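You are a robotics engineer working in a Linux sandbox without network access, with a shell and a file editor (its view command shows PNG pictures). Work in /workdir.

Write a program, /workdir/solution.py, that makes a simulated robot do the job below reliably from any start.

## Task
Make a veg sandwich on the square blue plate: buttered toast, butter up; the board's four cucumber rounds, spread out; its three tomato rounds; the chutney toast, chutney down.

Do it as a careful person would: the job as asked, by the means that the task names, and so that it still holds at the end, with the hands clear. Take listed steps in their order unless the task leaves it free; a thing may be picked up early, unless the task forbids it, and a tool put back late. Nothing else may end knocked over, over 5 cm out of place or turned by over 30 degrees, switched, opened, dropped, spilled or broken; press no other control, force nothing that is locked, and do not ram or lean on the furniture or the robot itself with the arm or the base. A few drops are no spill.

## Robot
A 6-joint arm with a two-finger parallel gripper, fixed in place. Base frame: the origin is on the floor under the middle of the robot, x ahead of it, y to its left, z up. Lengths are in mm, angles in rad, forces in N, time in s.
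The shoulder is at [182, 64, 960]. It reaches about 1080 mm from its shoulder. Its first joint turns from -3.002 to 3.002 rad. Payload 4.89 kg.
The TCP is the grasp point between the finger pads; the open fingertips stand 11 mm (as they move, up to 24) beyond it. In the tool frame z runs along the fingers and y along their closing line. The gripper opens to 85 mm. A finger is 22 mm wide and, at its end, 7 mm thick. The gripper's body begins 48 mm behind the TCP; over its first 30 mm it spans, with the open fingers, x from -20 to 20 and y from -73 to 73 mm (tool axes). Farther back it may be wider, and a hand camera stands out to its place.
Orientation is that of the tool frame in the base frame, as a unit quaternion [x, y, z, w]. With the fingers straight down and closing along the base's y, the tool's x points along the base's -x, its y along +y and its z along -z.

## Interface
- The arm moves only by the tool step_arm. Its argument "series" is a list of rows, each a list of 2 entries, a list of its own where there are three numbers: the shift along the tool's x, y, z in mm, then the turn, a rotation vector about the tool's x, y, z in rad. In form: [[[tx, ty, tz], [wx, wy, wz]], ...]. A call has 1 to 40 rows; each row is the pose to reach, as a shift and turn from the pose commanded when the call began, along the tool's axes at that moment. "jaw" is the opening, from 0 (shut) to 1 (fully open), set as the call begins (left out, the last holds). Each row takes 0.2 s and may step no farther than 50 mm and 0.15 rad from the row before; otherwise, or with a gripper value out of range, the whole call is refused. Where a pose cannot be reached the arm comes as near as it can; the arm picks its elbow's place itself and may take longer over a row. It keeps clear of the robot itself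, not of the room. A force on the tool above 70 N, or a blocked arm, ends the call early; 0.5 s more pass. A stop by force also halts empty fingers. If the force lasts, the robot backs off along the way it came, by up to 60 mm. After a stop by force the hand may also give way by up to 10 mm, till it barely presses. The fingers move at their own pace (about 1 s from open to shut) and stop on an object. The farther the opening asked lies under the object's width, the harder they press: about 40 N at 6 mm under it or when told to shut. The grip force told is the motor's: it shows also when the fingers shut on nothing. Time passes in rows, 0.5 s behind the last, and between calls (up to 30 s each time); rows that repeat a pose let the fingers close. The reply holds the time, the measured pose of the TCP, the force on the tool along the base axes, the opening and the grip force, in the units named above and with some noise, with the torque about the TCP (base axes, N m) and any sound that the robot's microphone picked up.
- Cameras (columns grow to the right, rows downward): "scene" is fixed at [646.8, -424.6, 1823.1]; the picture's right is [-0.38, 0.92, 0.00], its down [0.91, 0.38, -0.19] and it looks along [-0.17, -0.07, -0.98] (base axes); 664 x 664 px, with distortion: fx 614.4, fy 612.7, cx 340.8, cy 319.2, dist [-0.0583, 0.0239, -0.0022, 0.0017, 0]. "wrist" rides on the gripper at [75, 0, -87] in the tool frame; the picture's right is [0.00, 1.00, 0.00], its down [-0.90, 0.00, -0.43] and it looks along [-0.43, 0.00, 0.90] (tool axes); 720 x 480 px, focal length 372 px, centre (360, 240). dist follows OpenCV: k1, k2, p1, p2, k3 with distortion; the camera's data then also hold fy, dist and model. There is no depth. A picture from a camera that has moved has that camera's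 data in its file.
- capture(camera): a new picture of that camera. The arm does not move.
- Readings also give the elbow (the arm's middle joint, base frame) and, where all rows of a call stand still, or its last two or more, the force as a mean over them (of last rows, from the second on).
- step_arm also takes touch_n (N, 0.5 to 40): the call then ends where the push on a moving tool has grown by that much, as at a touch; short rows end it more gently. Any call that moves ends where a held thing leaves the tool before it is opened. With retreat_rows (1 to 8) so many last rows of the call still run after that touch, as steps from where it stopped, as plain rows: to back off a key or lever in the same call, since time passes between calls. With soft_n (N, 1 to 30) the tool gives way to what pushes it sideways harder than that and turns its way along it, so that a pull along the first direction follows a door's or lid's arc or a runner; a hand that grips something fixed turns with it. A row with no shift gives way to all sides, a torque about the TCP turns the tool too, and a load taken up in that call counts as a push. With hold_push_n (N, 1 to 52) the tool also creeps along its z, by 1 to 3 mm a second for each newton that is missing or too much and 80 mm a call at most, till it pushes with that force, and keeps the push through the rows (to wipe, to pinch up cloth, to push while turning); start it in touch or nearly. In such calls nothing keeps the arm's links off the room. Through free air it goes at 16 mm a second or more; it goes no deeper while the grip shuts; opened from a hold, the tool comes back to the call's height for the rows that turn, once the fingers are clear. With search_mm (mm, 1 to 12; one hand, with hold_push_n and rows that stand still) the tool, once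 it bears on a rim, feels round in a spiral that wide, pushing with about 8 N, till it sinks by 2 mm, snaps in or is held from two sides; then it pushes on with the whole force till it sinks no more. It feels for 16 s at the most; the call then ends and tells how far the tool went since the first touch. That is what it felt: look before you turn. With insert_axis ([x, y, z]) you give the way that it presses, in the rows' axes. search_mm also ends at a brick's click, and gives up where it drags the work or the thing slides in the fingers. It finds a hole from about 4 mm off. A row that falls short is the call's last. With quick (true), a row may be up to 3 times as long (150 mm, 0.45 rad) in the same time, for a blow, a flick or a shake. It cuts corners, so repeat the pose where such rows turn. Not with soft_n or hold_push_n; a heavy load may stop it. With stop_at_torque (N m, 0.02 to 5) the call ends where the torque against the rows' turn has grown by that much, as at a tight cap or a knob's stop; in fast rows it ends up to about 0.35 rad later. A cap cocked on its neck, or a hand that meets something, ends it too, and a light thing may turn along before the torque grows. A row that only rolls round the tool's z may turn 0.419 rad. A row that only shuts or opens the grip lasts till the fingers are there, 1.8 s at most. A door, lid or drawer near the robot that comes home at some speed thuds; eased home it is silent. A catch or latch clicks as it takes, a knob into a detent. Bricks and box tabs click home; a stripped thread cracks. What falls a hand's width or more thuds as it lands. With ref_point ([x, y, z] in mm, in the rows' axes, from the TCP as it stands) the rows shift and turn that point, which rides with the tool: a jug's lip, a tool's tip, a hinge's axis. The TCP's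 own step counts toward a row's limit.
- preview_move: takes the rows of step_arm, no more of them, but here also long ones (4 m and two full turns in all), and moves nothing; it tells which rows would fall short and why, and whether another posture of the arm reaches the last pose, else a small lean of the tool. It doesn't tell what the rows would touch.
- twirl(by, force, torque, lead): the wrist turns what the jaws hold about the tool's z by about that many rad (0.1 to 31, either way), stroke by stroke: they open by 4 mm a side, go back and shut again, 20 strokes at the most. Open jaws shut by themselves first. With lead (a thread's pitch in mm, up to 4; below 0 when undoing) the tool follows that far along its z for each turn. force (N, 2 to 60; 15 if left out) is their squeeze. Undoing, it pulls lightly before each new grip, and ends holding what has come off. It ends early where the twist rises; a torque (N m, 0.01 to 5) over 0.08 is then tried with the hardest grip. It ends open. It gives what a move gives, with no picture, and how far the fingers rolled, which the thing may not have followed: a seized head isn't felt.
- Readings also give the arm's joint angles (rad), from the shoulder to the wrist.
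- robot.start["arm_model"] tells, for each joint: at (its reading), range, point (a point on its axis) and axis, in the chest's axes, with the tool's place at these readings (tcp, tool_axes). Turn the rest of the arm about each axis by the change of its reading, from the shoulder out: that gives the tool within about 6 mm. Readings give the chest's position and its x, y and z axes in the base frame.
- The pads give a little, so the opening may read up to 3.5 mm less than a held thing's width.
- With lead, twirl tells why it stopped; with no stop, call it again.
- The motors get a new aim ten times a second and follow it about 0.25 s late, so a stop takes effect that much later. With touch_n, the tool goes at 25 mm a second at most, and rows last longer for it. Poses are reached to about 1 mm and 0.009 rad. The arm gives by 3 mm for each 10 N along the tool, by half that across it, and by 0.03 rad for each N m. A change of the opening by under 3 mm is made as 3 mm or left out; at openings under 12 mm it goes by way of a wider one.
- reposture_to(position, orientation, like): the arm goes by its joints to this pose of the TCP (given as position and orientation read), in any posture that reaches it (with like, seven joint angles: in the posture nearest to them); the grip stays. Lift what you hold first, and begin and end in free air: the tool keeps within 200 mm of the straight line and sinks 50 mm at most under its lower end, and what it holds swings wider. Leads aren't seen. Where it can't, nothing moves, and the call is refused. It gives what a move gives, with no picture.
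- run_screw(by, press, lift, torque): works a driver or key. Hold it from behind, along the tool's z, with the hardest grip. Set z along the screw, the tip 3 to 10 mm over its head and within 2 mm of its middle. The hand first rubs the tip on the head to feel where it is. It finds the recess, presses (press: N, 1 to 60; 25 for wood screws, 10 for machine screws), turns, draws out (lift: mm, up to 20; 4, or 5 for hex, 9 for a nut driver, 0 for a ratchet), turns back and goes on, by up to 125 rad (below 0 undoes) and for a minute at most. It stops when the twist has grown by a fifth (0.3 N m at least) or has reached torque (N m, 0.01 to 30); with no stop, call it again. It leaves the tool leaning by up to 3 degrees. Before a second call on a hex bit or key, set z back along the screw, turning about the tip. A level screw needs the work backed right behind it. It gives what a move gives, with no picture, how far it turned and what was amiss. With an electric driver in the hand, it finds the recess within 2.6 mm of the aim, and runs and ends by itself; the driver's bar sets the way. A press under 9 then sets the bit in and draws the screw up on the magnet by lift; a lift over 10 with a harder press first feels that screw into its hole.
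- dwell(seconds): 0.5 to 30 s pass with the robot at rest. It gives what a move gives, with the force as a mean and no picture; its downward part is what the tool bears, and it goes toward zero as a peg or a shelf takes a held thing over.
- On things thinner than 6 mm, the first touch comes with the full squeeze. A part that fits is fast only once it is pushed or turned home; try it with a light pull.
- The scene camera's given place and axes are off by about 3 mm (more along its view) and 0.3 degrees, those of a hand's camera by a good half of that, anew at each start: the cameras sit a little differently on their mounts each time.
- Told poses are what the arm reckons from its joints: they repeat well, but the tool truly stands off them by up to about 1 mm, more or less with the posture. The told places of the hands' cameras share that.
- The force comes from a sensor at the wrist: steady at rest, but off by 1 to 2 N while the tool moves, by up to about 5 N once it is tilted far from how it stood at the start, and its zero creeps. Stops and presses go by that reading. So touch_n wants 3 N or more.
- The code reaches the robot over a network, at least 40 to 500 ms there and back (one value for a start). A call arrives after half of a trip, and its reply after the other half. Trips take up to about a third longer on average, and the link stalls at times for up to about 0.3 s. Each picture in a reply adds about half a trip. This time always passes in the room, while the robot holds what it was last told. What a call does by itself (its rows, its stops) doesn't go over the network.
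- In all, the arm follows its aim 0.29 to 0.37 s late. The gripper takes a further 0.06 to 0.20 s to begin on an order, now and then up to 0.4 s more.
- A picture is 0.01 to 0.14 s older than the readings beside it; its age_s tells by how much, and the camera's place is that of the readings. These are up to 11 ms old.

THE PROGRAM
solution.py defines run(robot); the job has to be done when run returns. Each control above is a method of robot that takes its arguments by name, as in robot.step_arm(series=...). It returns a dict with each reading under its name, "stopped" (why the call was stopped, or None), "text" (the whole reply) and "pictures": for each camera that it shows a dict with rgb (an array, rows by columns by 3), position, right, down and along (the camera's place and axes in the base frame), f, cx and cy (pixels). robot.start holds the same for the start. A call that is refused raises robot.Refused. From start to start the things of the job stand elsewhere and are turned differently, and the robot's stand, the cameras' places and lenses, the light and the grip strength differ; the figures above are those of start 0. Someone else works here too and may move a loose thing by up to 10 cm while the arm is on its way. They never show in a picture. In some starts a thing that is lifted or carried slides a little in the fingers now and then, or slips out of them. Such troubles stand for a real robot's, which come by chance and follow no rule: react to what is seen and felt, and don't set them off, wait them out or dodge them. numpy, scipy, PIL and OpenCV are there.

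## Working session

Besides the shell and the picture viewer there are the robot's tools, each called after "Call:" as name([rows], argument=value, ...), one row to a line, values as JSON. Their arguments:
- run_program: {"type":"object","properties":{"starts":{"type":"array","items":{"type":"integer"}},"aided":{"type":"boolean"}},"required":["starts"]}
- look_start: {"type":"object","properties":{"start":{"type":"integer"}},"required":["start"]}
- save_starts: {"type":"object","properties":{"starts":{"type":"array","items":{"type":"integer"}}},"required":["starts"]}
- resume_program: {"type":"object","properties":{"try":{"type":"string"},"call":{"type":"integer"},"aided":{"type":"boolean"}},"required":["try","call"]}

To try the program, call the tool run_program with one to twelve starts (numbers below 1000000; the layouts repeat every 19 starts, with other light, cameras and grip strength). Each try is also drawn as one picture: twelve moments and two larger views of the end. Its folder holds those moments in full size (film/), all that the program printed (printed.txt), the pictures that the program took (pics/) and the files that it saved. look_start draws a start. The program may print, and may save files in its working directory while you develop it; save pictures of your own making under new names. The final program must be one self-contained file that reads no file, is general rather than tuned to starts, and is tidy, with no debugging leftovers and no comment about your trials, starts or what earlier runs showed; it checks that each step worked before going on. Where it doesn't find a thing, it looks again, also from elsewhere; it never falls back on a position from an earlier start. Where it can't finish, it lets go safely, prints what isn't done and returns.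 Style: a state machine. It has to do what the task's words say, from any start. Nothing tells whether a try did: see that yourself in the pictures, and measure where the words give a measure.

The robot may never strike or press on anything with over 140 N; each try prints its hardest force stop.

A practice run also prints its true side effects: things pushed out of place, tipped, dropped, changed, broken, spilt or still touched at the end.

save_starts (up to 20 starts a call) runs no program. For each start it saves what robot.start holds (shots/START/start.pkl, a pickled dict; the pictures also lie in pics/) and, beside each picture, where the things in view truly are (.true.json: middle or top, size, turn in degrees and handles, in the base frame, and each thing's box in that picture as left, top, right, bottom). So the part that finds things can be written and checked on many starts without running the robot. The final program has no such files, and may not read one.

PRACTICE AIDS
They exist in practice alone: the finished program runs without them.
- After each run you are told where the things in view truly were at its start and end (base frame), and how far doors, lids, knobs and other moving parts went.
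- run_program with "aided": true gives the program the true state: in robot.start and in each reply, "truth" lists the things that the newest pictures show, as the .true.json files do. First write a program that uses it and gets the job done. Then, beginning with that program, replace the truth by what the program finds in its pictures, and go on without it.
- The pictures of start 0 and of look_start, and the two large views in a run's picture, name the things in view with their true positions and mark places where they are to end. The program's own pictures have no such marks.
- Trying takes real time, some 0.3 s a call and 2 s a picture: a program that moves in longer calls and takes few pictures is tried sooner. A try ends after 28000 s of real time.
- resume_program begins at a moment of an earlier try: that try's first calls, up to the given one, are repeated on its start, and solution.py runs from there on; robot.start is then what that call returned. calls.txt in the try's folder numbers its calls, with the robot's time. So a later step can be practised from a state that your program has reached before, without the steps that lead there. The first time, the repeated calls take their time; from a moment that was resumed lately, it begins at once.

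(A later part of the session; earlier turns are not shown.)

Call:
run_program(starts=[200,201,202,203,204,205,206,207,208,209,210,211], aided=false)

```text
start 200: the program ran to its end; ended at 840 s after 543 calls; force stops 0; side effects: none; picture: runs/032_start200/film.png
truly, at the start (base frame, mm): buttered toast middle [318.0, -511.0, 816.0], turned 177.0 degrees; cucumber round middle [851.0, -435.0, 763.0], turned 99.0 degrees; cucumber round middle [588.0, -467.0, 774.0], turned -165.0 degrees; cucumber round middle [620.0, -552.0, 775.0], turned 156.0 degrees; cucumber round middle [517.0, -624.0, 763.0], turned 159.0 degrees; tomato round middle [877.0, -560.0, 776.0], turned -124.0 degrees; tomato round middle [779.0, -594.0, 776.0], turned -18.0 degrees; tomato round middle [793.0, -482.0, 776.0], turned -3.0 degrees; chutney toast middle [315.0, -567.0, 816.0], turned 177.0 degrees; square blue plate middle [482.0, -512.0, 764.0], turned -106.0 degrees; toast rack middle [317.0, -539.0, 784.0], turned 177.0 degrees
truly, at the end (base frame, mm): buttered toast middle [483.0, -512.0, 771.0], turned -16.0 degrees; chutney toast middle [485.0, -513.0, 799.0], turned 165.0 degrees; square blue plate middle [482.0, -512.0, 764.0], turned -106.0 degrees; toast rack middle [317.0, -539.0, 784.0], turned 177.0 degrees; block of soft butter middle [589.0, -765.0, 777.0]; bread slice middle [382.0, -788.0, 786.0]; steel butter dish middle [590.0, -765.0, 767.0], turned 0.0 degrees; bread slice middle [380.0, -791.0, 773.0]; plate of spare bread middle [380.0, -790.0, 769.0], turned 40.0 degrees; pale wooden board middle [745.0, -545.0, 766.0], turned 180.0 degrees; steel bowl of green chutney middle [750.0, -722.0, 782.0], turned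 0.0 degrees; steel chutney spoon middle [229.0, -788.0, 766.0], turned 84.0 degrees

start 201: the program ran to its end; ended at 575 s after 494 calls; force stops 0; side effects: none; picture: runs/032_start201/film.png
truly, at the start (base frame, mm): buttered toast middle [139.0, -367.0, 816.0], turned 177.0 degrees; cucumber round middle [560.0, -411.0, 775.0], turned -172.0 degrees; cucumber round middle [750.0, -403.0, 771.0], turned -126.0 degrees; cucumber round middle [386.0, -349.0, 763.0], turned -126.0 degrees; cucumber round middle [515.0, -502.0, 775.0], turned -35.0 degrees; tomato round middle [670.0, -482.0, 776.0], turned 44.0 degrees; tomato round middle [400.0, -519.0, 769.0], turned -61.0 degrees; tomato round middle [509.0, -340.0, 764.0], turned 82.0 degrees; chutney toast middle [136.0, -423.0, 816.0], turned 177.0 degrees; square blue plate middle [307.0, -459.0, 764.0], turned -180.0 degrees
truly, at the end (base frame, mm): buttered toast middle [307.0, -462.0, 771.0], turned -90.0 degrees; chutney toast middle [308.0, -459.0, 799.0], turned 90.0 degrees; square blue plate middle [307.0, -459.0, 764.0], turned -180.0 degrees; toast rack middle [137.0, -395.0, 784.0], turned 177.0 degrees; bread slice middle [232.0, -688.0, 786.0]; bread slice middle [230.0, -691.0, 773.0]; plate of spare bread middle [230.0, -690.0, 769.0], turned 40.0 degrees; steel chutney spoon middle [79.0, -688.0, 766.0], turned 84.0 degrees; block of soft butter middle [439.0, -665.0, 777.0]; steel butter dish middle [440.0, -665.0, 767.0], turned 0.0 degrees; pale wooden board middle [595.0, -445.0, 766.0], turned -180.0 degrees
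truly, parts that move: tomato ketchup bottle flip lid turns from 0 (shut) to 150 (open) degrees: -0 at the start, -0 to -0 on the way, -0 at the end

start 202: the program ran to its end; ended at 639 s after 515 calls; force stops 0; side effects: none; picture: runs/032_start202/film.png
truly, at the start (base frame, mm): buttered toast middle [166.0, -509.0, 816.0], turned -170.0 degrees; cucumber round middle [681.0, -413.0, 763.0], turned 137.0 degrees; cucumber round middle [588.0, -475.0, 775.0], turned -62.0 degrees; cucumber round middle [819.0, -456.0, 763.0], turned 168.0 degrees; cucumber round middle [285.0, -468.0, 769.0], turned -69.0 degrees; tomato round middle [744.0, -577.0, 776.0], turned 80.0 degrees; tomato round middle [645.0, -582.0, 776.0], turned -84.0 degrees; tomato round middle [565.0, -601.0, 776.0], turned -24.0 degrees; chutney toast middle [176.0, -564.0, 816.0], turned -170.0 degrees; square blue plate middle [363.0, -558.0, 764.0], turned 179.0 degrees; toast rack middle [171.0, -536.0, 784.0], turned -170.0 degrees
truly, at the end (base frame, mm): buttered toast middle [364.0, -559.0, 771.0], turned -1.0 degrees; chutney toast middle [362.0, -558.0, 799.0], turned 178.0 degrees; square blue plate middle [363.0, -558.0, 764.0], turned 179.0 degrees; toast rack middle [171.0, -536.0, 784.0], turned -170.0 degrees; bread slice middle [282.0, -788.0, 786.0]; bread slice middle [280.0, -791.0, 773.0]; plate of spare bread middle [280.0, -790.0, 769.0], turned 40.0 degrees; steel chutney spoon middle [129.0, -788.0, 766.0], turned 84.0 degrees; block of soft butter middle [489.0, -765.0, 777.0]; steel butter dish middle [490.0, -765.0, 767.0], turned 0.0 degrees; pale wooden board middle [645.0, -545.0, 766.0], turned 180.0 degrees;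 steel bowl of green chutney middle [650.0, -722.0, 782.0], turned 0.0 degrees; cucumber slice middle [321.0, -1001.0, 766.0], turned -114.0 degrees

start 203: the program ran to its end; ended at 566 s after 501 calls; force stops 0; side effects: none; picture: runs/032_start203/film.png
truly, at the start (base frame, mm): buttered toast middle [636.0, 508.0, 816.0], turned 9.0 degrees; cucumber round middle [42.0, 467.0, 775.0], turned 162.0 degrees; cucumber round middle [245.0, 589.0, 775.0], turned -156.0 degrees; cucumber round middle [220.0, 515.0, 775.0], turned -110.0 degrees; cucumber round middle [338.0, 462.0, 763.0], turned 12.0 degrees; tomato round middle [108.0, 551.0, 776.0], turned 153.0 degrees; tomato round middle [8.0, 618.0, 775.0], turned -83.0 degrees; tomato round middle [241.0, 432.0, 764.0], turned -5.0 degrees; chutney toast middle [627.0, 563.0, 816.0], turned 9.0 degrees; square blue plate middle [430.0, 547.0, 764.0], turned 3.0 degrees; brass bowl middle [-73.0, 600.0, 780.0], turned 0.0 degrees; pale wooden board middle [155.0, 545.0, 766.0], turned 0.0 degrees; steel bowl of green chutney middle [150.0, 722.0, 782.0], turned 180.0 degrees; sugar pot middle [-95.0, 490.0, 781.0], turned 0.0 degrees; small steel dip bowl middle [-100.0, 712.0, 778.0], turned 180.0 degrees; brass tumbler middle [-186.0, 490.0, 797.0], turned 0.0 degrees
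truly, at the end (base frame, mm): buttered toast middle [429.0, 547.0, 771.0], turned -177.0 degrees; chutney toast middle [429.0, 547.0, 799.0], turned 3.0 degrees; square blue plate middle [430.0, 547.0, 764.0], turned 3.0 degrees; pale wooden board middle [155.0, 545.0, 766.0], turned 0.0 degrees; block of soft butter middle [311.0, 765.0, 777.0]; steel butter dish middle [310.0, 765.0, 767.0], turned 180.0 degrees; steel bowl of green chutney middle [150.0, 722.0, 782.0], turned 180.0 degrees; bread slice middle [518.0, 788.0, 786.0]; bread slice middle [520.0, 791.0, 773.0]; plate of spare bread middle [520.0, 790.0, 769.0], turned -140.0 degrees; toast rack middle [632.0, 535.0, 784.0], turned 9.0 degrees; brass bowl middle [-73.0, 600.0, 780.0], turned 0.0 degrees; steel chutney spoon middle [671.0, 788.0, 766.0], turned -96.0 degrees

start 204: the program ran to its end; ended at 702 s after 529 calls; force stops 0; side effects: none; picture: runs/032_start204/film.png
truly, at the start (base frame, mm): buttered toast middle [282.0, -482.0, 816.0], turned 177.0 degrees; cucumber round middle [694.0, -452.0, 771.0], turned -134.0 degrees; cucumber round middle [846.0, -493.0, 773.0], turned 27.0 degrees; cucumber round middle [465.0, -453.0, 764.0], turned -34.0 degrees; cucumber round middle [559.0, -602.0, 775.0], turned 13.0 degrees; tomato round middle [808.0, -610.0, 776.0], turned 115.0 degrees; tomato round middle [573.0, -485.0, 776.0], turned -110.0 degrees; tomato round middle [658.0, -573.0, 776.0], turned -87.0 degrees; chutney toast middle [280.0, -538.0, 816.0], turned 177.0 degrees; square blue plate middle [454.0, -511.0, 769.0], turned -97.0 degrees
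truly, at the end (base frame, mm): buttered toast middle [450.0, -554.0, 771.0], turned -7.0 degrees; chutney toast middle [449.0, -553.0, 799.0], turned 173.0 degrees; square blue plate middle [449.0, -554.0, 764.0], turned -97.0 degrees; block of soft butter middle [539.0, -765.0, 777.0]; steel butter dish middle [540.0, -765.0, 767.0], turned 0.0 degrees; pale wooden board middle [695.0, -545.0, 766.0], turned 180.0 degrees; bread slice middle [332.0, -788.0, 786.0]; toast rack middle [281.0, -510.0, 784.0], turned 177.0 degrees; steel bowl of green chutney middle [700.0, -722.0, 782.0], turned 0.0 degrees; bread slice middle [330.0, -791.0, 773.0]; plate of spare bread middle [330.0, -790.0, 769.0], turned 40.0 degrees; steel chutney spoon middle [179.0, -788.0, 766.0], turned 84.0 degrees

start 205: the program ran to its end; ended at 587 s after 531 calls; force stops 0; side effects: none; picture: runs/032_start205/film.png
truly, at the start (base frame, mm): buttered toast middle [153.0, -400.0, 816.0], turned -179.0 degrees; cucumber round middle [428.0, -507.0, 769.0], turned 45.0 degrees; cucumber round middle [544.0, -340.0, 763.0], turned 20.0 degrees; cucumber round middle [376.0, -360.0, 768.0], turned 6.0 degrees; cucumber round middle [462.0, -385.0, 775.0], turned -27.0 degrees; tomato round middle [739.0, -501.0, 776.0], turned 19.0 degrees; tomato round middle [641.0, -451.0, 776.0], turned 93.0 degrees; tomato round middle [660.0, -366.0, 776.0], turned 87.0 degrees; chutney toast middle [154.0, -456.0, 816.0], turned -179.0 degrees; square blue plate middle [340.0, -455.0, 764.0], turned 180.0 degrees; steel chutney spoon middle [79.0, -688.0, 766.0], turned 84.0 degrees; bread slice middle [232.0, -688.0, 786.0]; bread slice middle [230.0, -691.0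, 773.0]; plate of spare bread middle [230.0, -690.0, 769.0], turned 40.0 degrees; toast rack middle [154.0, -428.0, 784.0], turned -179.0 degrees; boiled potato slice middle [52.0, -898.0, 767.0], turned 83.0 degrees
truly, at the end (base frame, mm): buttered toast middle [341.0, -456.0, 771.0], turned -90.0 degrees; chutney toast middle [340.0, -455.0, 799.0], turned 90.0 degrees; square blue plate middle [340.0, -455.0, 764.0], turned 180.0 degrees; toast rack middle [154.0, -428.0, 784.0], turned -179.0 degrees; bread slice middle [232.0, -688.0, 786.0]; bread slice middle [230.0, -691.0, 773.0]; plate of spare bread middle [230.0, -690.0, 769.0], turned 40.0 degrees; steel chutney spoon middle [79.0, -688.0, 766.0], turned 84.0 degrees; block of soft butter middle [439.0, -665.0, 777.0]; steel butter dish middle [440.0, -665.0, 767.0], turned 0.0 degrees; pale wooden board middle [595.0, -445.0, 766.0], turned -180.0 degrees

start 206: the program ran to its end; ended at 694 s after 538 calls; force stops 0; side effects: none; picture: runs/032_start206/film.png
truly, at the start (base frame, mm): buttered toast middle [142.0, -502.0, 816.0], turned 174.0 degrees; cucumber round middle [744.0, -436.0, 763.0], turned 113.0 degrees; cucumber round middle [742.0, -507.0, 775.0], turned -128.0 degrees; cucumber round middle [660.0, -432.0, 763.0], turned 67.0 degrees; cucumber round middle [589.0, -482.0, 775.0], turned 7.0 degrees; tomato round middle [442.0, -579.0, 773.0], turned -88.0 degrees; tomato round middle [363.0, -419.0, 764.0], turned 15.0 degrees; tomato round middle [668.0, -524.0, 776.0], turned 134.0 degrees; chutney toast middle [136.0, -558.0, 816.0], turned 174.0 degrees; square blue plate middle [326.0, -553.0, 764.0], turned 90.0 degrees
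truly, at the end (base frame, mm): buttered toast middle [283.0, -574.0, 771.0], turned 0.0 degrees; chutney toast middle [282.0, -571.0, 799.0], turned 89.0 degrees; square blue plate middle [279.0, -575.0, 764.0], turned 90.0 degrees; toast rack middle [139.0, -530.0, 784.0], turned 174.0 degrees; bread slice middle [232.0, -788.0, 786.0]; bread slice middle [230.0, -791.0, 773.0]; steel chutney spoon middle [79.0, -788.0, 766.0], turned 84.0 degrees; plate of spare bread middle [230.0, -790.0, 769.0], turned 40.0 degrees; block of soft butter middle [439.0, -765.0, 777.0]; steel butter dish middle [440.0, -765.0, 767.0], turned 0.0 degrees

start 207: the program ran to its end; ended at 506 s after 460 calls; force stops 0; side effects: none; picture: runs/032_start207/film.png
truly, at the start (base frame, mm): buttered toast middle [251.0, -459.0, 816.0], turned 153.0 degrees; cucumber round middle [825.0, -426.0, 775.0], turned 20.0 degrees; cucumber round middle [570.0, -447.0, 775.0], turned -179.0 degrees; cucumber round middle [387.0, -389.0, 769.0], turned 2.0 degrees; cucumber round middle [645.0, -439.0, 775.0], turned -123.0 degrees; tomato round middle [807.0, -547.0, 776.0], turned 59.0 degrees; tomato round middle [725.0, -566.0, 776.0], turned -127.0 degrees; tomato round middle [547.0, -516.0, 775.0], turned -138.0 degrees; chutney toast middle [225.0, -509.0, 816.0], turned 153.0 degrees; square blue plate middle [418.0, -474.0, 764.0], turned 27.0 degrees; toast rack middle [238.0, -484.0, 784.0], turned 153.0 degrees; steel chutney spoon middle [179.0, -738.0, 766.0], turned 84.0 degrees; bread slice middle [332.0, -738.0, 786.0]; bread slice middle [330.0, -741.0, 773.0]; plate of spare bread middle [330.0, -740.0, 769.0], turned 40.0 degrees
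truly, at the end (base frame, mm): buttered toast middle [419.0, -475.0, 771.0], turned -63.0 degrees; chutney toast middle [420.0, -476.0, 799.0], turned 109.0 degrees; square blue plate middle [418.0, -474.0, 764.0], turned 27.0 degrees; toast rack middle [238.0, -484.0, 784.0], turned 153.0 degrees; bread slice middle [332.0, -738.0, 786.0]; bread slice middle [330.0, -741.0, 773.0]; plate of spare bread middle [330.0, -740.0, 769.0], turned 40.0 degrees; steel chutney spoon middle [179.0, -738.0, 766.0], turned 84.0 degrees; block of soft butter middle [539.0, -715.0, 777.0]; steel butter dish middle [540.0, -715.0, 767.0], turned 0.0 degrees; pale wooden board middle [695.0, -495.0, 766.0], turned -180.0 degrees

start 208: the program ran to its end; ended at 585 s after 492 calls; force stops 0; side effects: none; picture: runs/032_start208/film.png
truly, at the start (base frame, mm): buttered toast middle [167.0, -555.0, 816.0], turned -172.0 degrees; cucumber round middle [720.0, -534.0, 775.0], turned 20.0 degrees; cucumber round middle [468.0, -488.0, 763.0], turned -149.0 degrees; cucumber round middle [651.0, -493.0, 763.0], turned 20.0 degrees; cucumber round middle [532.0, -558.0, 775.0], turned 49.0 degrees; tomato round middle [421.0, -674.0, 764.0], turned 76.0 degrees; tomato round middle [642.0, -569.0, 776.0], turned 13.0 degrees; tomato round middle [794.0, -539.0, 774.0], turned -134.0 degrees; chutney toast middle [175.0, -611.0, 816.0], turned -172.0 degrees; square blue plate middle [350.0, -558.0, 764.0], turned -96.0 degrees; steel chutney spoon middle [129.0, -838.0, 766.0], turned 84.0 degrees; toast rack middle [171.0, -583.0, 784.0], turned -172.0 degrees; boiled potato slice middle [42.0, -1064.0, 767.0], turned 123.0 degrees; boiled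 potato slice middle [102.0, -1048.0, 767.0], turned 83.0 degrees; boiled potato slice middle [111.0, -1054.0, 774.0], turned 75.0 degrees; bread slice middle [282.0, -838.0, 786.0]
truly, at the end (base frame, mm): buttered toast middle [347.0, -559.0, 771.0], turned -6.0 degrees; chutney toast middle [348.0, -553.0, 799.0], turned -96.0 degrees; square blue plate middle [350.0, -558.0, 764.0], turned -96.0 degrees; pale wooden board middle [645.0, -595.0, 766.0], turned -180.0 degrees; toast rack middle [171.0, -583.0, 784.0], turned -172.0 degrees; block of soft butter middle [489.0, -815.0, 777.0]; steel butter dish middle [490.0, -815.0, 767.0], turned 0.0 degrees; steel bowl of green chutney middle [650.0, -772.0, 782.0], turned 0.0 degrees; bread slice middle [282.0, -838.0, 786.0]; bread slice middle [280.0, -841.0, 773.0]; plate of spare bread middle [280.0, -840.0, 769.0], turned 40.0 degrees; steel chutney spoon middle [129.0, -838.0, 766.0], turned 84.0 degrees

start 209: the program ran to its end; ended at 751 s after 534 calls; force stops 0; side effects: none; picture: runs/032_start209/film.png
truly, at the start (base frame, mm): buttered toast middle [231.0, -554.0, 816.0], turned -174.0 degrees; cucumber round middle [874.0, -503.0, 763.0], turned 37.0 degrees; cucumber round middle [570.0, -659.0, 775.0], turned 8.0 degrees; cucumber round middle [590.0, -513.0, 775.0], turned -154.0 degrees; cucumber round middle [535.0, -586.0, 774.0], turned 45.0 degrees; tomato round middle [835.0, -681.0, 773.0], turned -154.0 degrees; tomato round middle [695.0, -632.0, 776.0], turned -84.0 degrees; tomato round middle [505.0, -504.0, 769.0], turned 113.0 degrees; chutney toast middle [236.0, -610.0, 816.0], turned -174.0 degrees; square blue plate middle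 [444.0, -601.0, 764.0], turned -174.0 degrees
truly, at the end (base frame, mm): buttered toast middle [441.0, -603.0, 771.0], turned 6.0 degrees; chutney toast middle [441.0, -608.0, 799.0], turned -174.0 degrees; square blue plate middle [444.0, -602.0, 764.0], turned -174.0 degrees; block of soft butter middle [539.0, -815.0, 777.0]; steel butter dish middle [540.0, -815.0, 767.0], turned 0.0 degrees; bread slice middle [332.0, -838.0, 786.0]; pale wooden board middle [695.0, -595.0, 766.0], turned -180.0 degrees; bread slice middle [330.0, -841.0, 773.0]; plate of spare bread middle [330.0, -840.0, 769.0], turned 40.0 degrees; steel bowl of green chutney middle [700.0, -772.0, 782.0], turned 0.0 degrees; toast rack middle [233.0, -582.0, 784.0], turned -174.0 degrees; steel chutney spoon middle [179.0, -838.0, 766.0], turned 84.0 degrees

start 210: the program ran to its end; ended at 581 s after 486 calls; force stops 0; side effects: none; picture: runs/032_start210/film.png
truly, at the start (base frame, mm): buttered toast middle [333.0, -634.0, 816.0], turned -178.0 degrees; cucumber round middle [772.0, -556.0, 775.0], turned -111.0 degrees; cucumber round middle [592.0, -663.0, 774.0], turned 89.0 degrees; cucumber round middle [511.0, -555.0, 769.0], turned -122.0 degrees; cucumber round middle [620.0, -547.0, 773.0], turned 96.0 degrees; tomato round middle [823.0, -721.0, 774.0], turned 20.0 degrees; tomato round middle [753.0, -672.0, 776.0], turned -85.0 degrees; tomato round middle [686.0, -635.0, 776.0], turned 175.0 degrees; chutney toast middle [335.0, -690.0, 816.0], turned -178.0 degrees; square blue plate middle [499.0, -641.0, 764.0], turned 179.0 degrees; toast rack middle [334.0, -662.0, 784.0], turned -178.0 degrees
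truly, at the end (base frame, mm): buttered toast middle [497.0, -640.0, 771.0], turned -1.0 degrees; chutney toast middle [501.0, -640.0, 799.0], turned 180.0 degrees; square blue plate middle [499.0, -641.0, 764.0], turned 179.0 degrees; pale wooden board middle [754.0, -635.0, 766.0], turned 179.0 degrees; block of soft butter middle [589.0, -865.0, 777.0]; steel butter dish middle [590.0, -865.0, 767.0], turned 0.0 degrees; toast rack middle [334.0, -662.0, 784.0], turned -178.0 degrees; steel bowl of green chutney middle [750.0, -822.0, 782.0], turned 0.0 degrees; bread slice middle [382.0, -888.0, 786.0]; bread slice middle [380.0, -891.0, 773.0]; plate of spare bread middle [380.0, -890.0, 769.0], turned 40.0 degrees; steel chutney spoon middle [229.0, -888.0, 766.0], turned 84.0 degrees

start 211: the program ran to its end; ended at 600 s after 532 calls; force stops 0; side effects: none; picture: runs/032_start211/film.png
truly, at the start (base frame, mm): buttered toast middle [146.0, -524.0, 816.0], turned 161.0 degrees; cucumber round middle [739.0, -468.0, 775.0], turned 122.0 degrees; cucumber round middle [500.0, -493.0, 775.0], turned 114.0 degrees; cucumber round middle [640.0, -437.0, 763.0], turned 149.0 degrees; cucumber round middle [381.0, -627.0, 769.0], turned -11.0 degrees; tomato round middle [726.0, -599.0, 776.0], turned 92.0 degrees; tomato round middle [529.0, -626.0, 775.0], turned 172.0 degrees; tomato round middle [400.0, -438.0, 764.0], turned 171.0 degrees; chutney toast middle [128.0, -577.0, 816.0], turned 161.0 degrees; square blue plate middle [337.0, -529.0, 764.0], turned 172.0 degrees
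truly, at the end (base frame, mm): buttered toast middle [339.0, -529.0, 771.0], turned -8.0 degrees; chutney toast middle [337.0, -530.0, 799.0], turned 172.0 degrees; square blue plate middle [337.0, -529.0, 764.0], turned 172.0 degrees; block of soft butter middle [439.0, -765.0, 777.0]; steel butter dish middle [440.0, -765.0, 767.0], turned 0.0 degrees; pale wooden board middle [601.0, -541.0, 766.0], turned -179.0 degrees; bread slice middle [232.0, -788.0, 786.0]; toast rack middle [137.0, -550.0, 784.0], turned 161.0 degrees; steel bowl of green chutney middle [600.0, -722.0, 782.0], turned 0.0 degrees; bread slice middle [230.0, -791.0, 773.0]; plate of spare bread middle [230.0, -790.0, 769.0], turned 40.0 degrees; steel chutney spoon middle [79.0, -788.0, 766.0], turned 84.0 degrees
```

```bash
cd /workdir && for s in 200 201 202 203 204 205 206 207 208 209 210 211; do echo "== $s: $(cat runs/032_start$s/printed.txt | head -20)"; done; ls runs/032_start206 runs/032_start206/film; ls runs/032_start206/pics | tail -12; ls runs/032_start206/pics | wc -l
```

```text
== 200: 
== 201: 
== 202: 
== 203: 
== 204: 
== 205: 
== 206: 
== 207: 
== 208: 
== 209: 
== 210: 
== 211: 
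runs/032_start206:
calls.txt
film
film.png
pics
printed.txt
solution.py

runs/032_start206/film:
00_0s.png
01_24s.png
02_49s.png
03_80s.png
04_124s.png
05_163s.png
06_223s.png
07_279s.png
08_389s.png
09_535s.png
10_595s.png
11_694s.png
533_wrist.json
533_wrist.png
535_wrist.json
535_wrist.png
539_wrist.json
539_wrist.png
573_wrist.json
573_wrist.png
583_wrist.json
583_wrist.png
585_wrist.json
585_wrist.png
176
```

View /workdir/runs/032_start206/film.png

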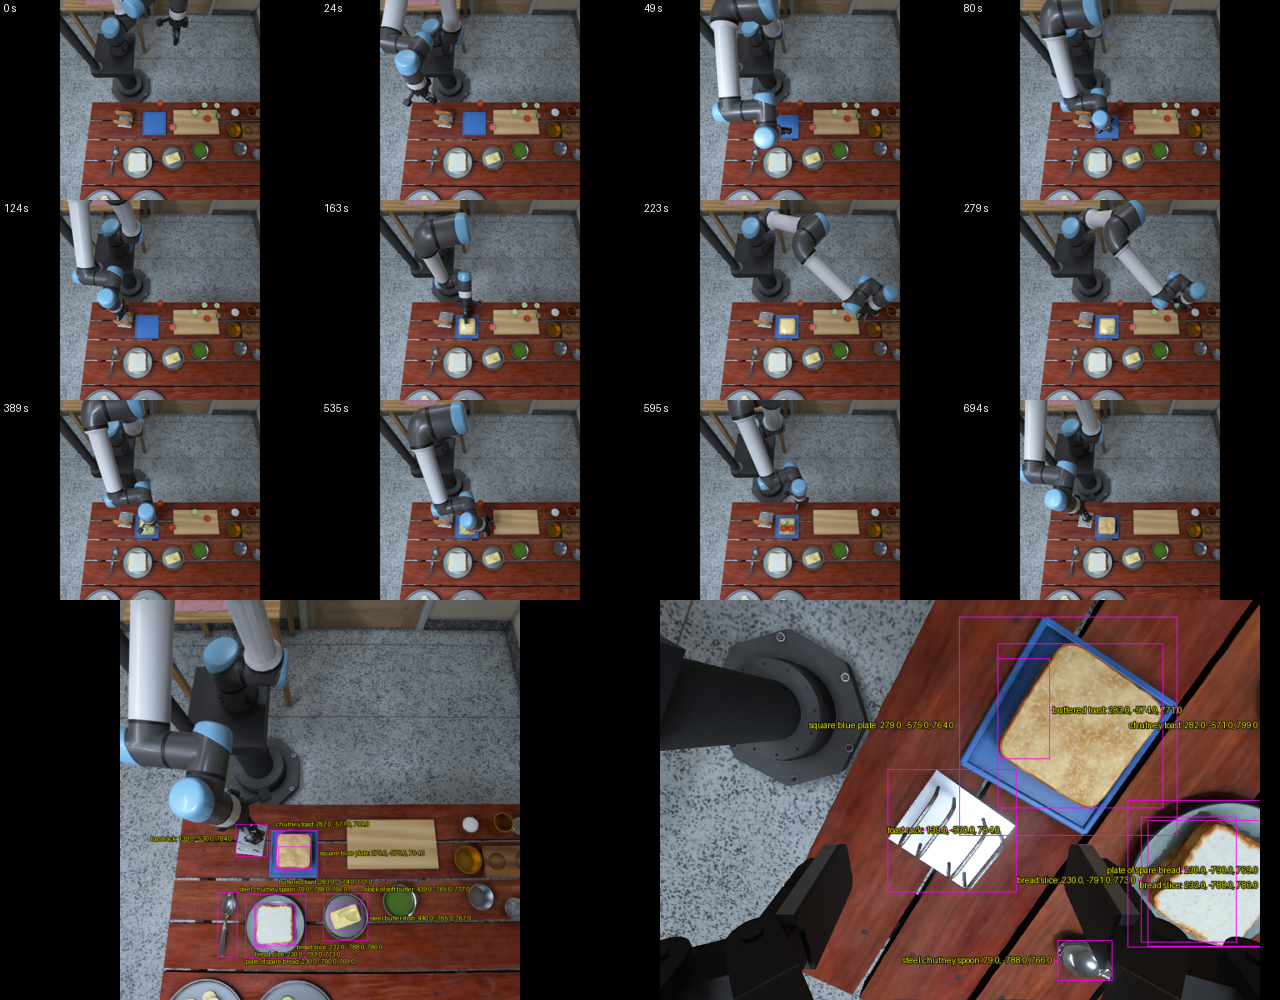

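```bash
cd /workdir && sed -n 1,60p runs/032_start206/calls.txt | cut -c1-170; grep -c . runs/032_start206/calls.txt; cat runs/032_start206/pics/585_wrist.json | head -40
```

```text
1 0.1 s preview_move
2 0.3 s preview_move
3 0.5 s capture
4 1.0 s preview_move
5 4.0 s step_arm
6 4.2 s capture
7 6.1 s step_arm
8 6.3 s capture
9 6.7 s capture
10 7.3 s preview_move
11 11.6 s step_arm
12 11.8 s capture
13 14.1 s step_arm
14 14.3 s capture
15 15.1 s preview_move
16 17.7 s step_arm
17 17.9 s capture
18 19.7 s step_arm
19 19.9 s capture
20 20.3 s preview_move
21 21.6 s step_arm
22 21.9 s capture
23 23.6 s step_arm
24 23.8 s capture
25 25.3 s preview_move
26 27.4 s step_arm
27 27.6 s capture
28 29.4 s step_arm
29 29.6 s capture
30 31.8 s step_arm
31 33.6 s step_arm
32 34.6 s step_arm
33 36.3 s step_arm
34 37.4 s step_arm
35 38.6 s step_arm
36 38.9 s preview_move
37 44.2 s step_arm
38 44.4 s capture
39 46.3 s step_arm
40 46.6 s capture
41 47.9 s step_arm
42 49.1 s step_arm
43 49.4 s preview_move
44 51.8 s step_arm
45 52.0 s capture
46 54.3 s step_arm
47 54.5 s capture
48 54.9 s capture
49 55.5 s preview_move
50 57.8 s step_arm
51 58.0 s capture
52 61.0 s step_arm
53 61.2 s capture
54 62.0 s preview_move
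55 65.8 s step_arm
56 65.9 s capture
57 68.0 s step_arm
58 68.2 s capture
59 69.7 s preview_move
60 71.9 s step_arm
538
{"position": [245.5, -509.1, 1064.8], "right": [0.5028, -0.8643, 0.0044], "down": [-0.84, -0.4875, 0.2379], "along": [-0.2035, -0.1234, -0.9713], "f": 372.2, "cx": 360.0, "cy": 240.0, "age_s": 0.106}
```

```bash
cd /workdir && grep -n "^class \|^def \|    def " solution.py | sed -n 1,200p
```

```text
29:class Trouble(Exception):
35:def unit(v):
40:def heading(angle):
45:def bearing(v):
49:def level(v):
53:def apart(a, b):
57:def wrap(angle, period=2 * np.pi):
61:def angle_between(a, b):
65:def turn(axis, angle):
69:def axes_from(z, y):
76:def tip_reach(gap):
81:def hand_points(gap):
93:class Kinematics:
98:    def __init__(self, start):
103:        def across(v):
114:    def solve(self, p, z):
133:    def roll(self, p, R):
139:    def rolled(self, p, z, roll):
146:    def reaches(self, p, R, spare=6.0):
153:    def wrist_points(self, p, R):
162:class Arm:
167:    def __init__(self, robot):
175:    def read(self, reply):
183:    def path(self, start, end, shift=ROW_SHIFT, rotation=ROW_TURN):
197:    def route(self, poses, **steps):
201:    def rows(self, poses):
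205:    def first_short(self, poses):
210:    def allows(self, poses):
216:    def swung(self, angle):
220:    def learn_swing(self):
229:    def follow(self, poses, gap=None, touch=None):
241:    def through(self, poses, gap=None, touch=None, **steps):
244:    def move(self, p, R=None, **how):
247:    def set_gap(self, gap):
251:    def feel(self, limit):
262:    def holds(self):
265:    def pinch(self, widest, narrowest, force):
284:    def picture(self, camera="wrist"):
294:class View:
297:    def __init__(self, picture):
307:    def hide(self, points, margin=4):
313:    def colours(self, points):
319:    def grain(self, point):
323:    def project(self, points):
334:    def rays(self, pixels):
339:    def on_plane(self, pixels, height):
344:def hide_hand(view, p, R, gap):
358:class Kind:
383:class Slab:
392:    def normal(self):
396:    def middle(self):
400:    def tilt(self):
404:    def lowest(self):
408:    def outside(self, points):
415:def yawed(angle):
419:def levelled(slab):
423:def outline(kind):
439:def edge_offsets(view, kind, points, across, reach):
457:def fit(views, guess, reach, shift=(20, 20, 20), tilt=0.0, spin=0.5, in_sight=0.6):
495:def match_faces(views, guess, radius):
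504:    def pose(x):
507:    def pattern(view, points, blur):
513:    def misfit(x, blur):
527:def fit_round(views, guess):
546:def fit_held(view, held, p, R, gap):
550:    def attempt(middle, swivel):
565:def ramp(value, low, high):
569:def ratios(colour):
575:def plate_blue(colour):
580:def pale_wood(colour):
585:def table_brown(colour):
590:def crust_orange(colour):
595:def cucumber_green(colour):
601:def tomato_red(colour):
605:class Chart:
608:    def __init__(self, middle, reach, cell):
613:    def index(self, points):
618:    def paint(self, views, height, measure):
627:    def stencil(self, slab, inner, outer):
634:    def peaks(self, score, apart, least):
644:def find_boxes(views, kind, measure, middle, reach, height, least=0.3):
662:def find_rounds(views, kind, middle, reach, height):
686:def find_fallen(views, kind, floor, laid):
688:    def new(found, known):
706:def sight_plate(view):
720:def face_signs(view, points):
728:def upright_signs(views, crust):
738:def lying_signs(views, toast):
752:class Relief:
755:    def __init__(self, chart, height, margin):
760:    def at(self, points):
763:    def clearance(self, p, R, points):
769:class Room:
772:    def __init__(self, plate):
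777:    def things(self):
780:    def map_clutter(self, views):
793:    def near_known(self, chart):
797:    def on_toast(self, piece, margin=0.0):
800:    def heights(self, chart, without=()):
814:    def relief(self, middle, reach, cell, margin, without=()):
818:    def rough_relief(self):
821:    def laying_reliefs(self):
824:    def rested(self, piece):
831:    def place_rack(self):
839:    def move_plate(self, plate):
850:def leaning(leans, ways=12):
856:def orientations(directions, count):
860:def rolling(arm, p, R):
864:def first_allowed(arm, cost, p, R):
877:def finger_points(narrow, wide):
887:def plan_look(arm, room, target, distance, baseline, facing, across=None, unlike=None):
909:def approach_places(p, R):
915:def plan_grip(arm, room, piece, tried):
954:def plan_release(arm, room, held, spot):
975:def plan_drag(arm, room, allowed):
983:    def tipped(angle, shift):
1004:def toast_points():
1010:def toast_in_hand(up):
1016:def plan_laying(spot, forward, up, slopes):
1018:    def sloping(slope):
1031:def laying_clearance(arm, reliefs, poses):
1051:class State(Enum):
1068:class Hold:
1076:    def points(self):
1081:class Approach:
1089:def lies_on(piece, spot):
1095:class Sandwich:
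1100:    def __init__(self, robot):
1107:    def run(self):
1125:    def done(self):
1129:    def step(self):
1132:    def laid(self, kind):
1135:    def wanted(self, kind):
1138:    def forward(self, approach=None):
1144:    def laying(self, name, up, approach=None):
1149:    def floor(self, step):
1156:    def free_spot(self, kind):
1167:    def travel(self, p, R, gap=None, via=()):
1172:        def raised(place, axes, height):
1187:    def go(self, poses, **how):
1192:    def look(self, target, distance, baseline, again=0, **how):
1203:    def measure_plate(self, views):
1213:    def track_plate(self, views, in_sight=0.6):
1225:    def let_go(self):
1240:    def withdraw(self):
1250:    def find_plate(self):
1263:    def survey(self):
1285:    def find_rack(self, views):
1298:    def list_toasts(self, views, middle):
1308:    def list_rounds(self, views):
1327:    def fallen(self, kind):
1336:    def calibrate(self):
1355:    def feel_plate(self):
1371:    def choose(self):
1380:    def free_plate(self):
1400:    def recover(self):
1408:    def take_toast(self):
1425:    def find_toast(self, name):
1440:    def choose_laying(self, name, p, spread):
1460:    def lay_toast(self):
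1485:    def record_laid(self, slab, check):
1489:    def check_toast(self):
1506:    def take_round(self):
1540:    def measure_round(self, guess):
1563:    def lay_round(self):
1588:    def check_round(self):
1604:def run(robot):
```

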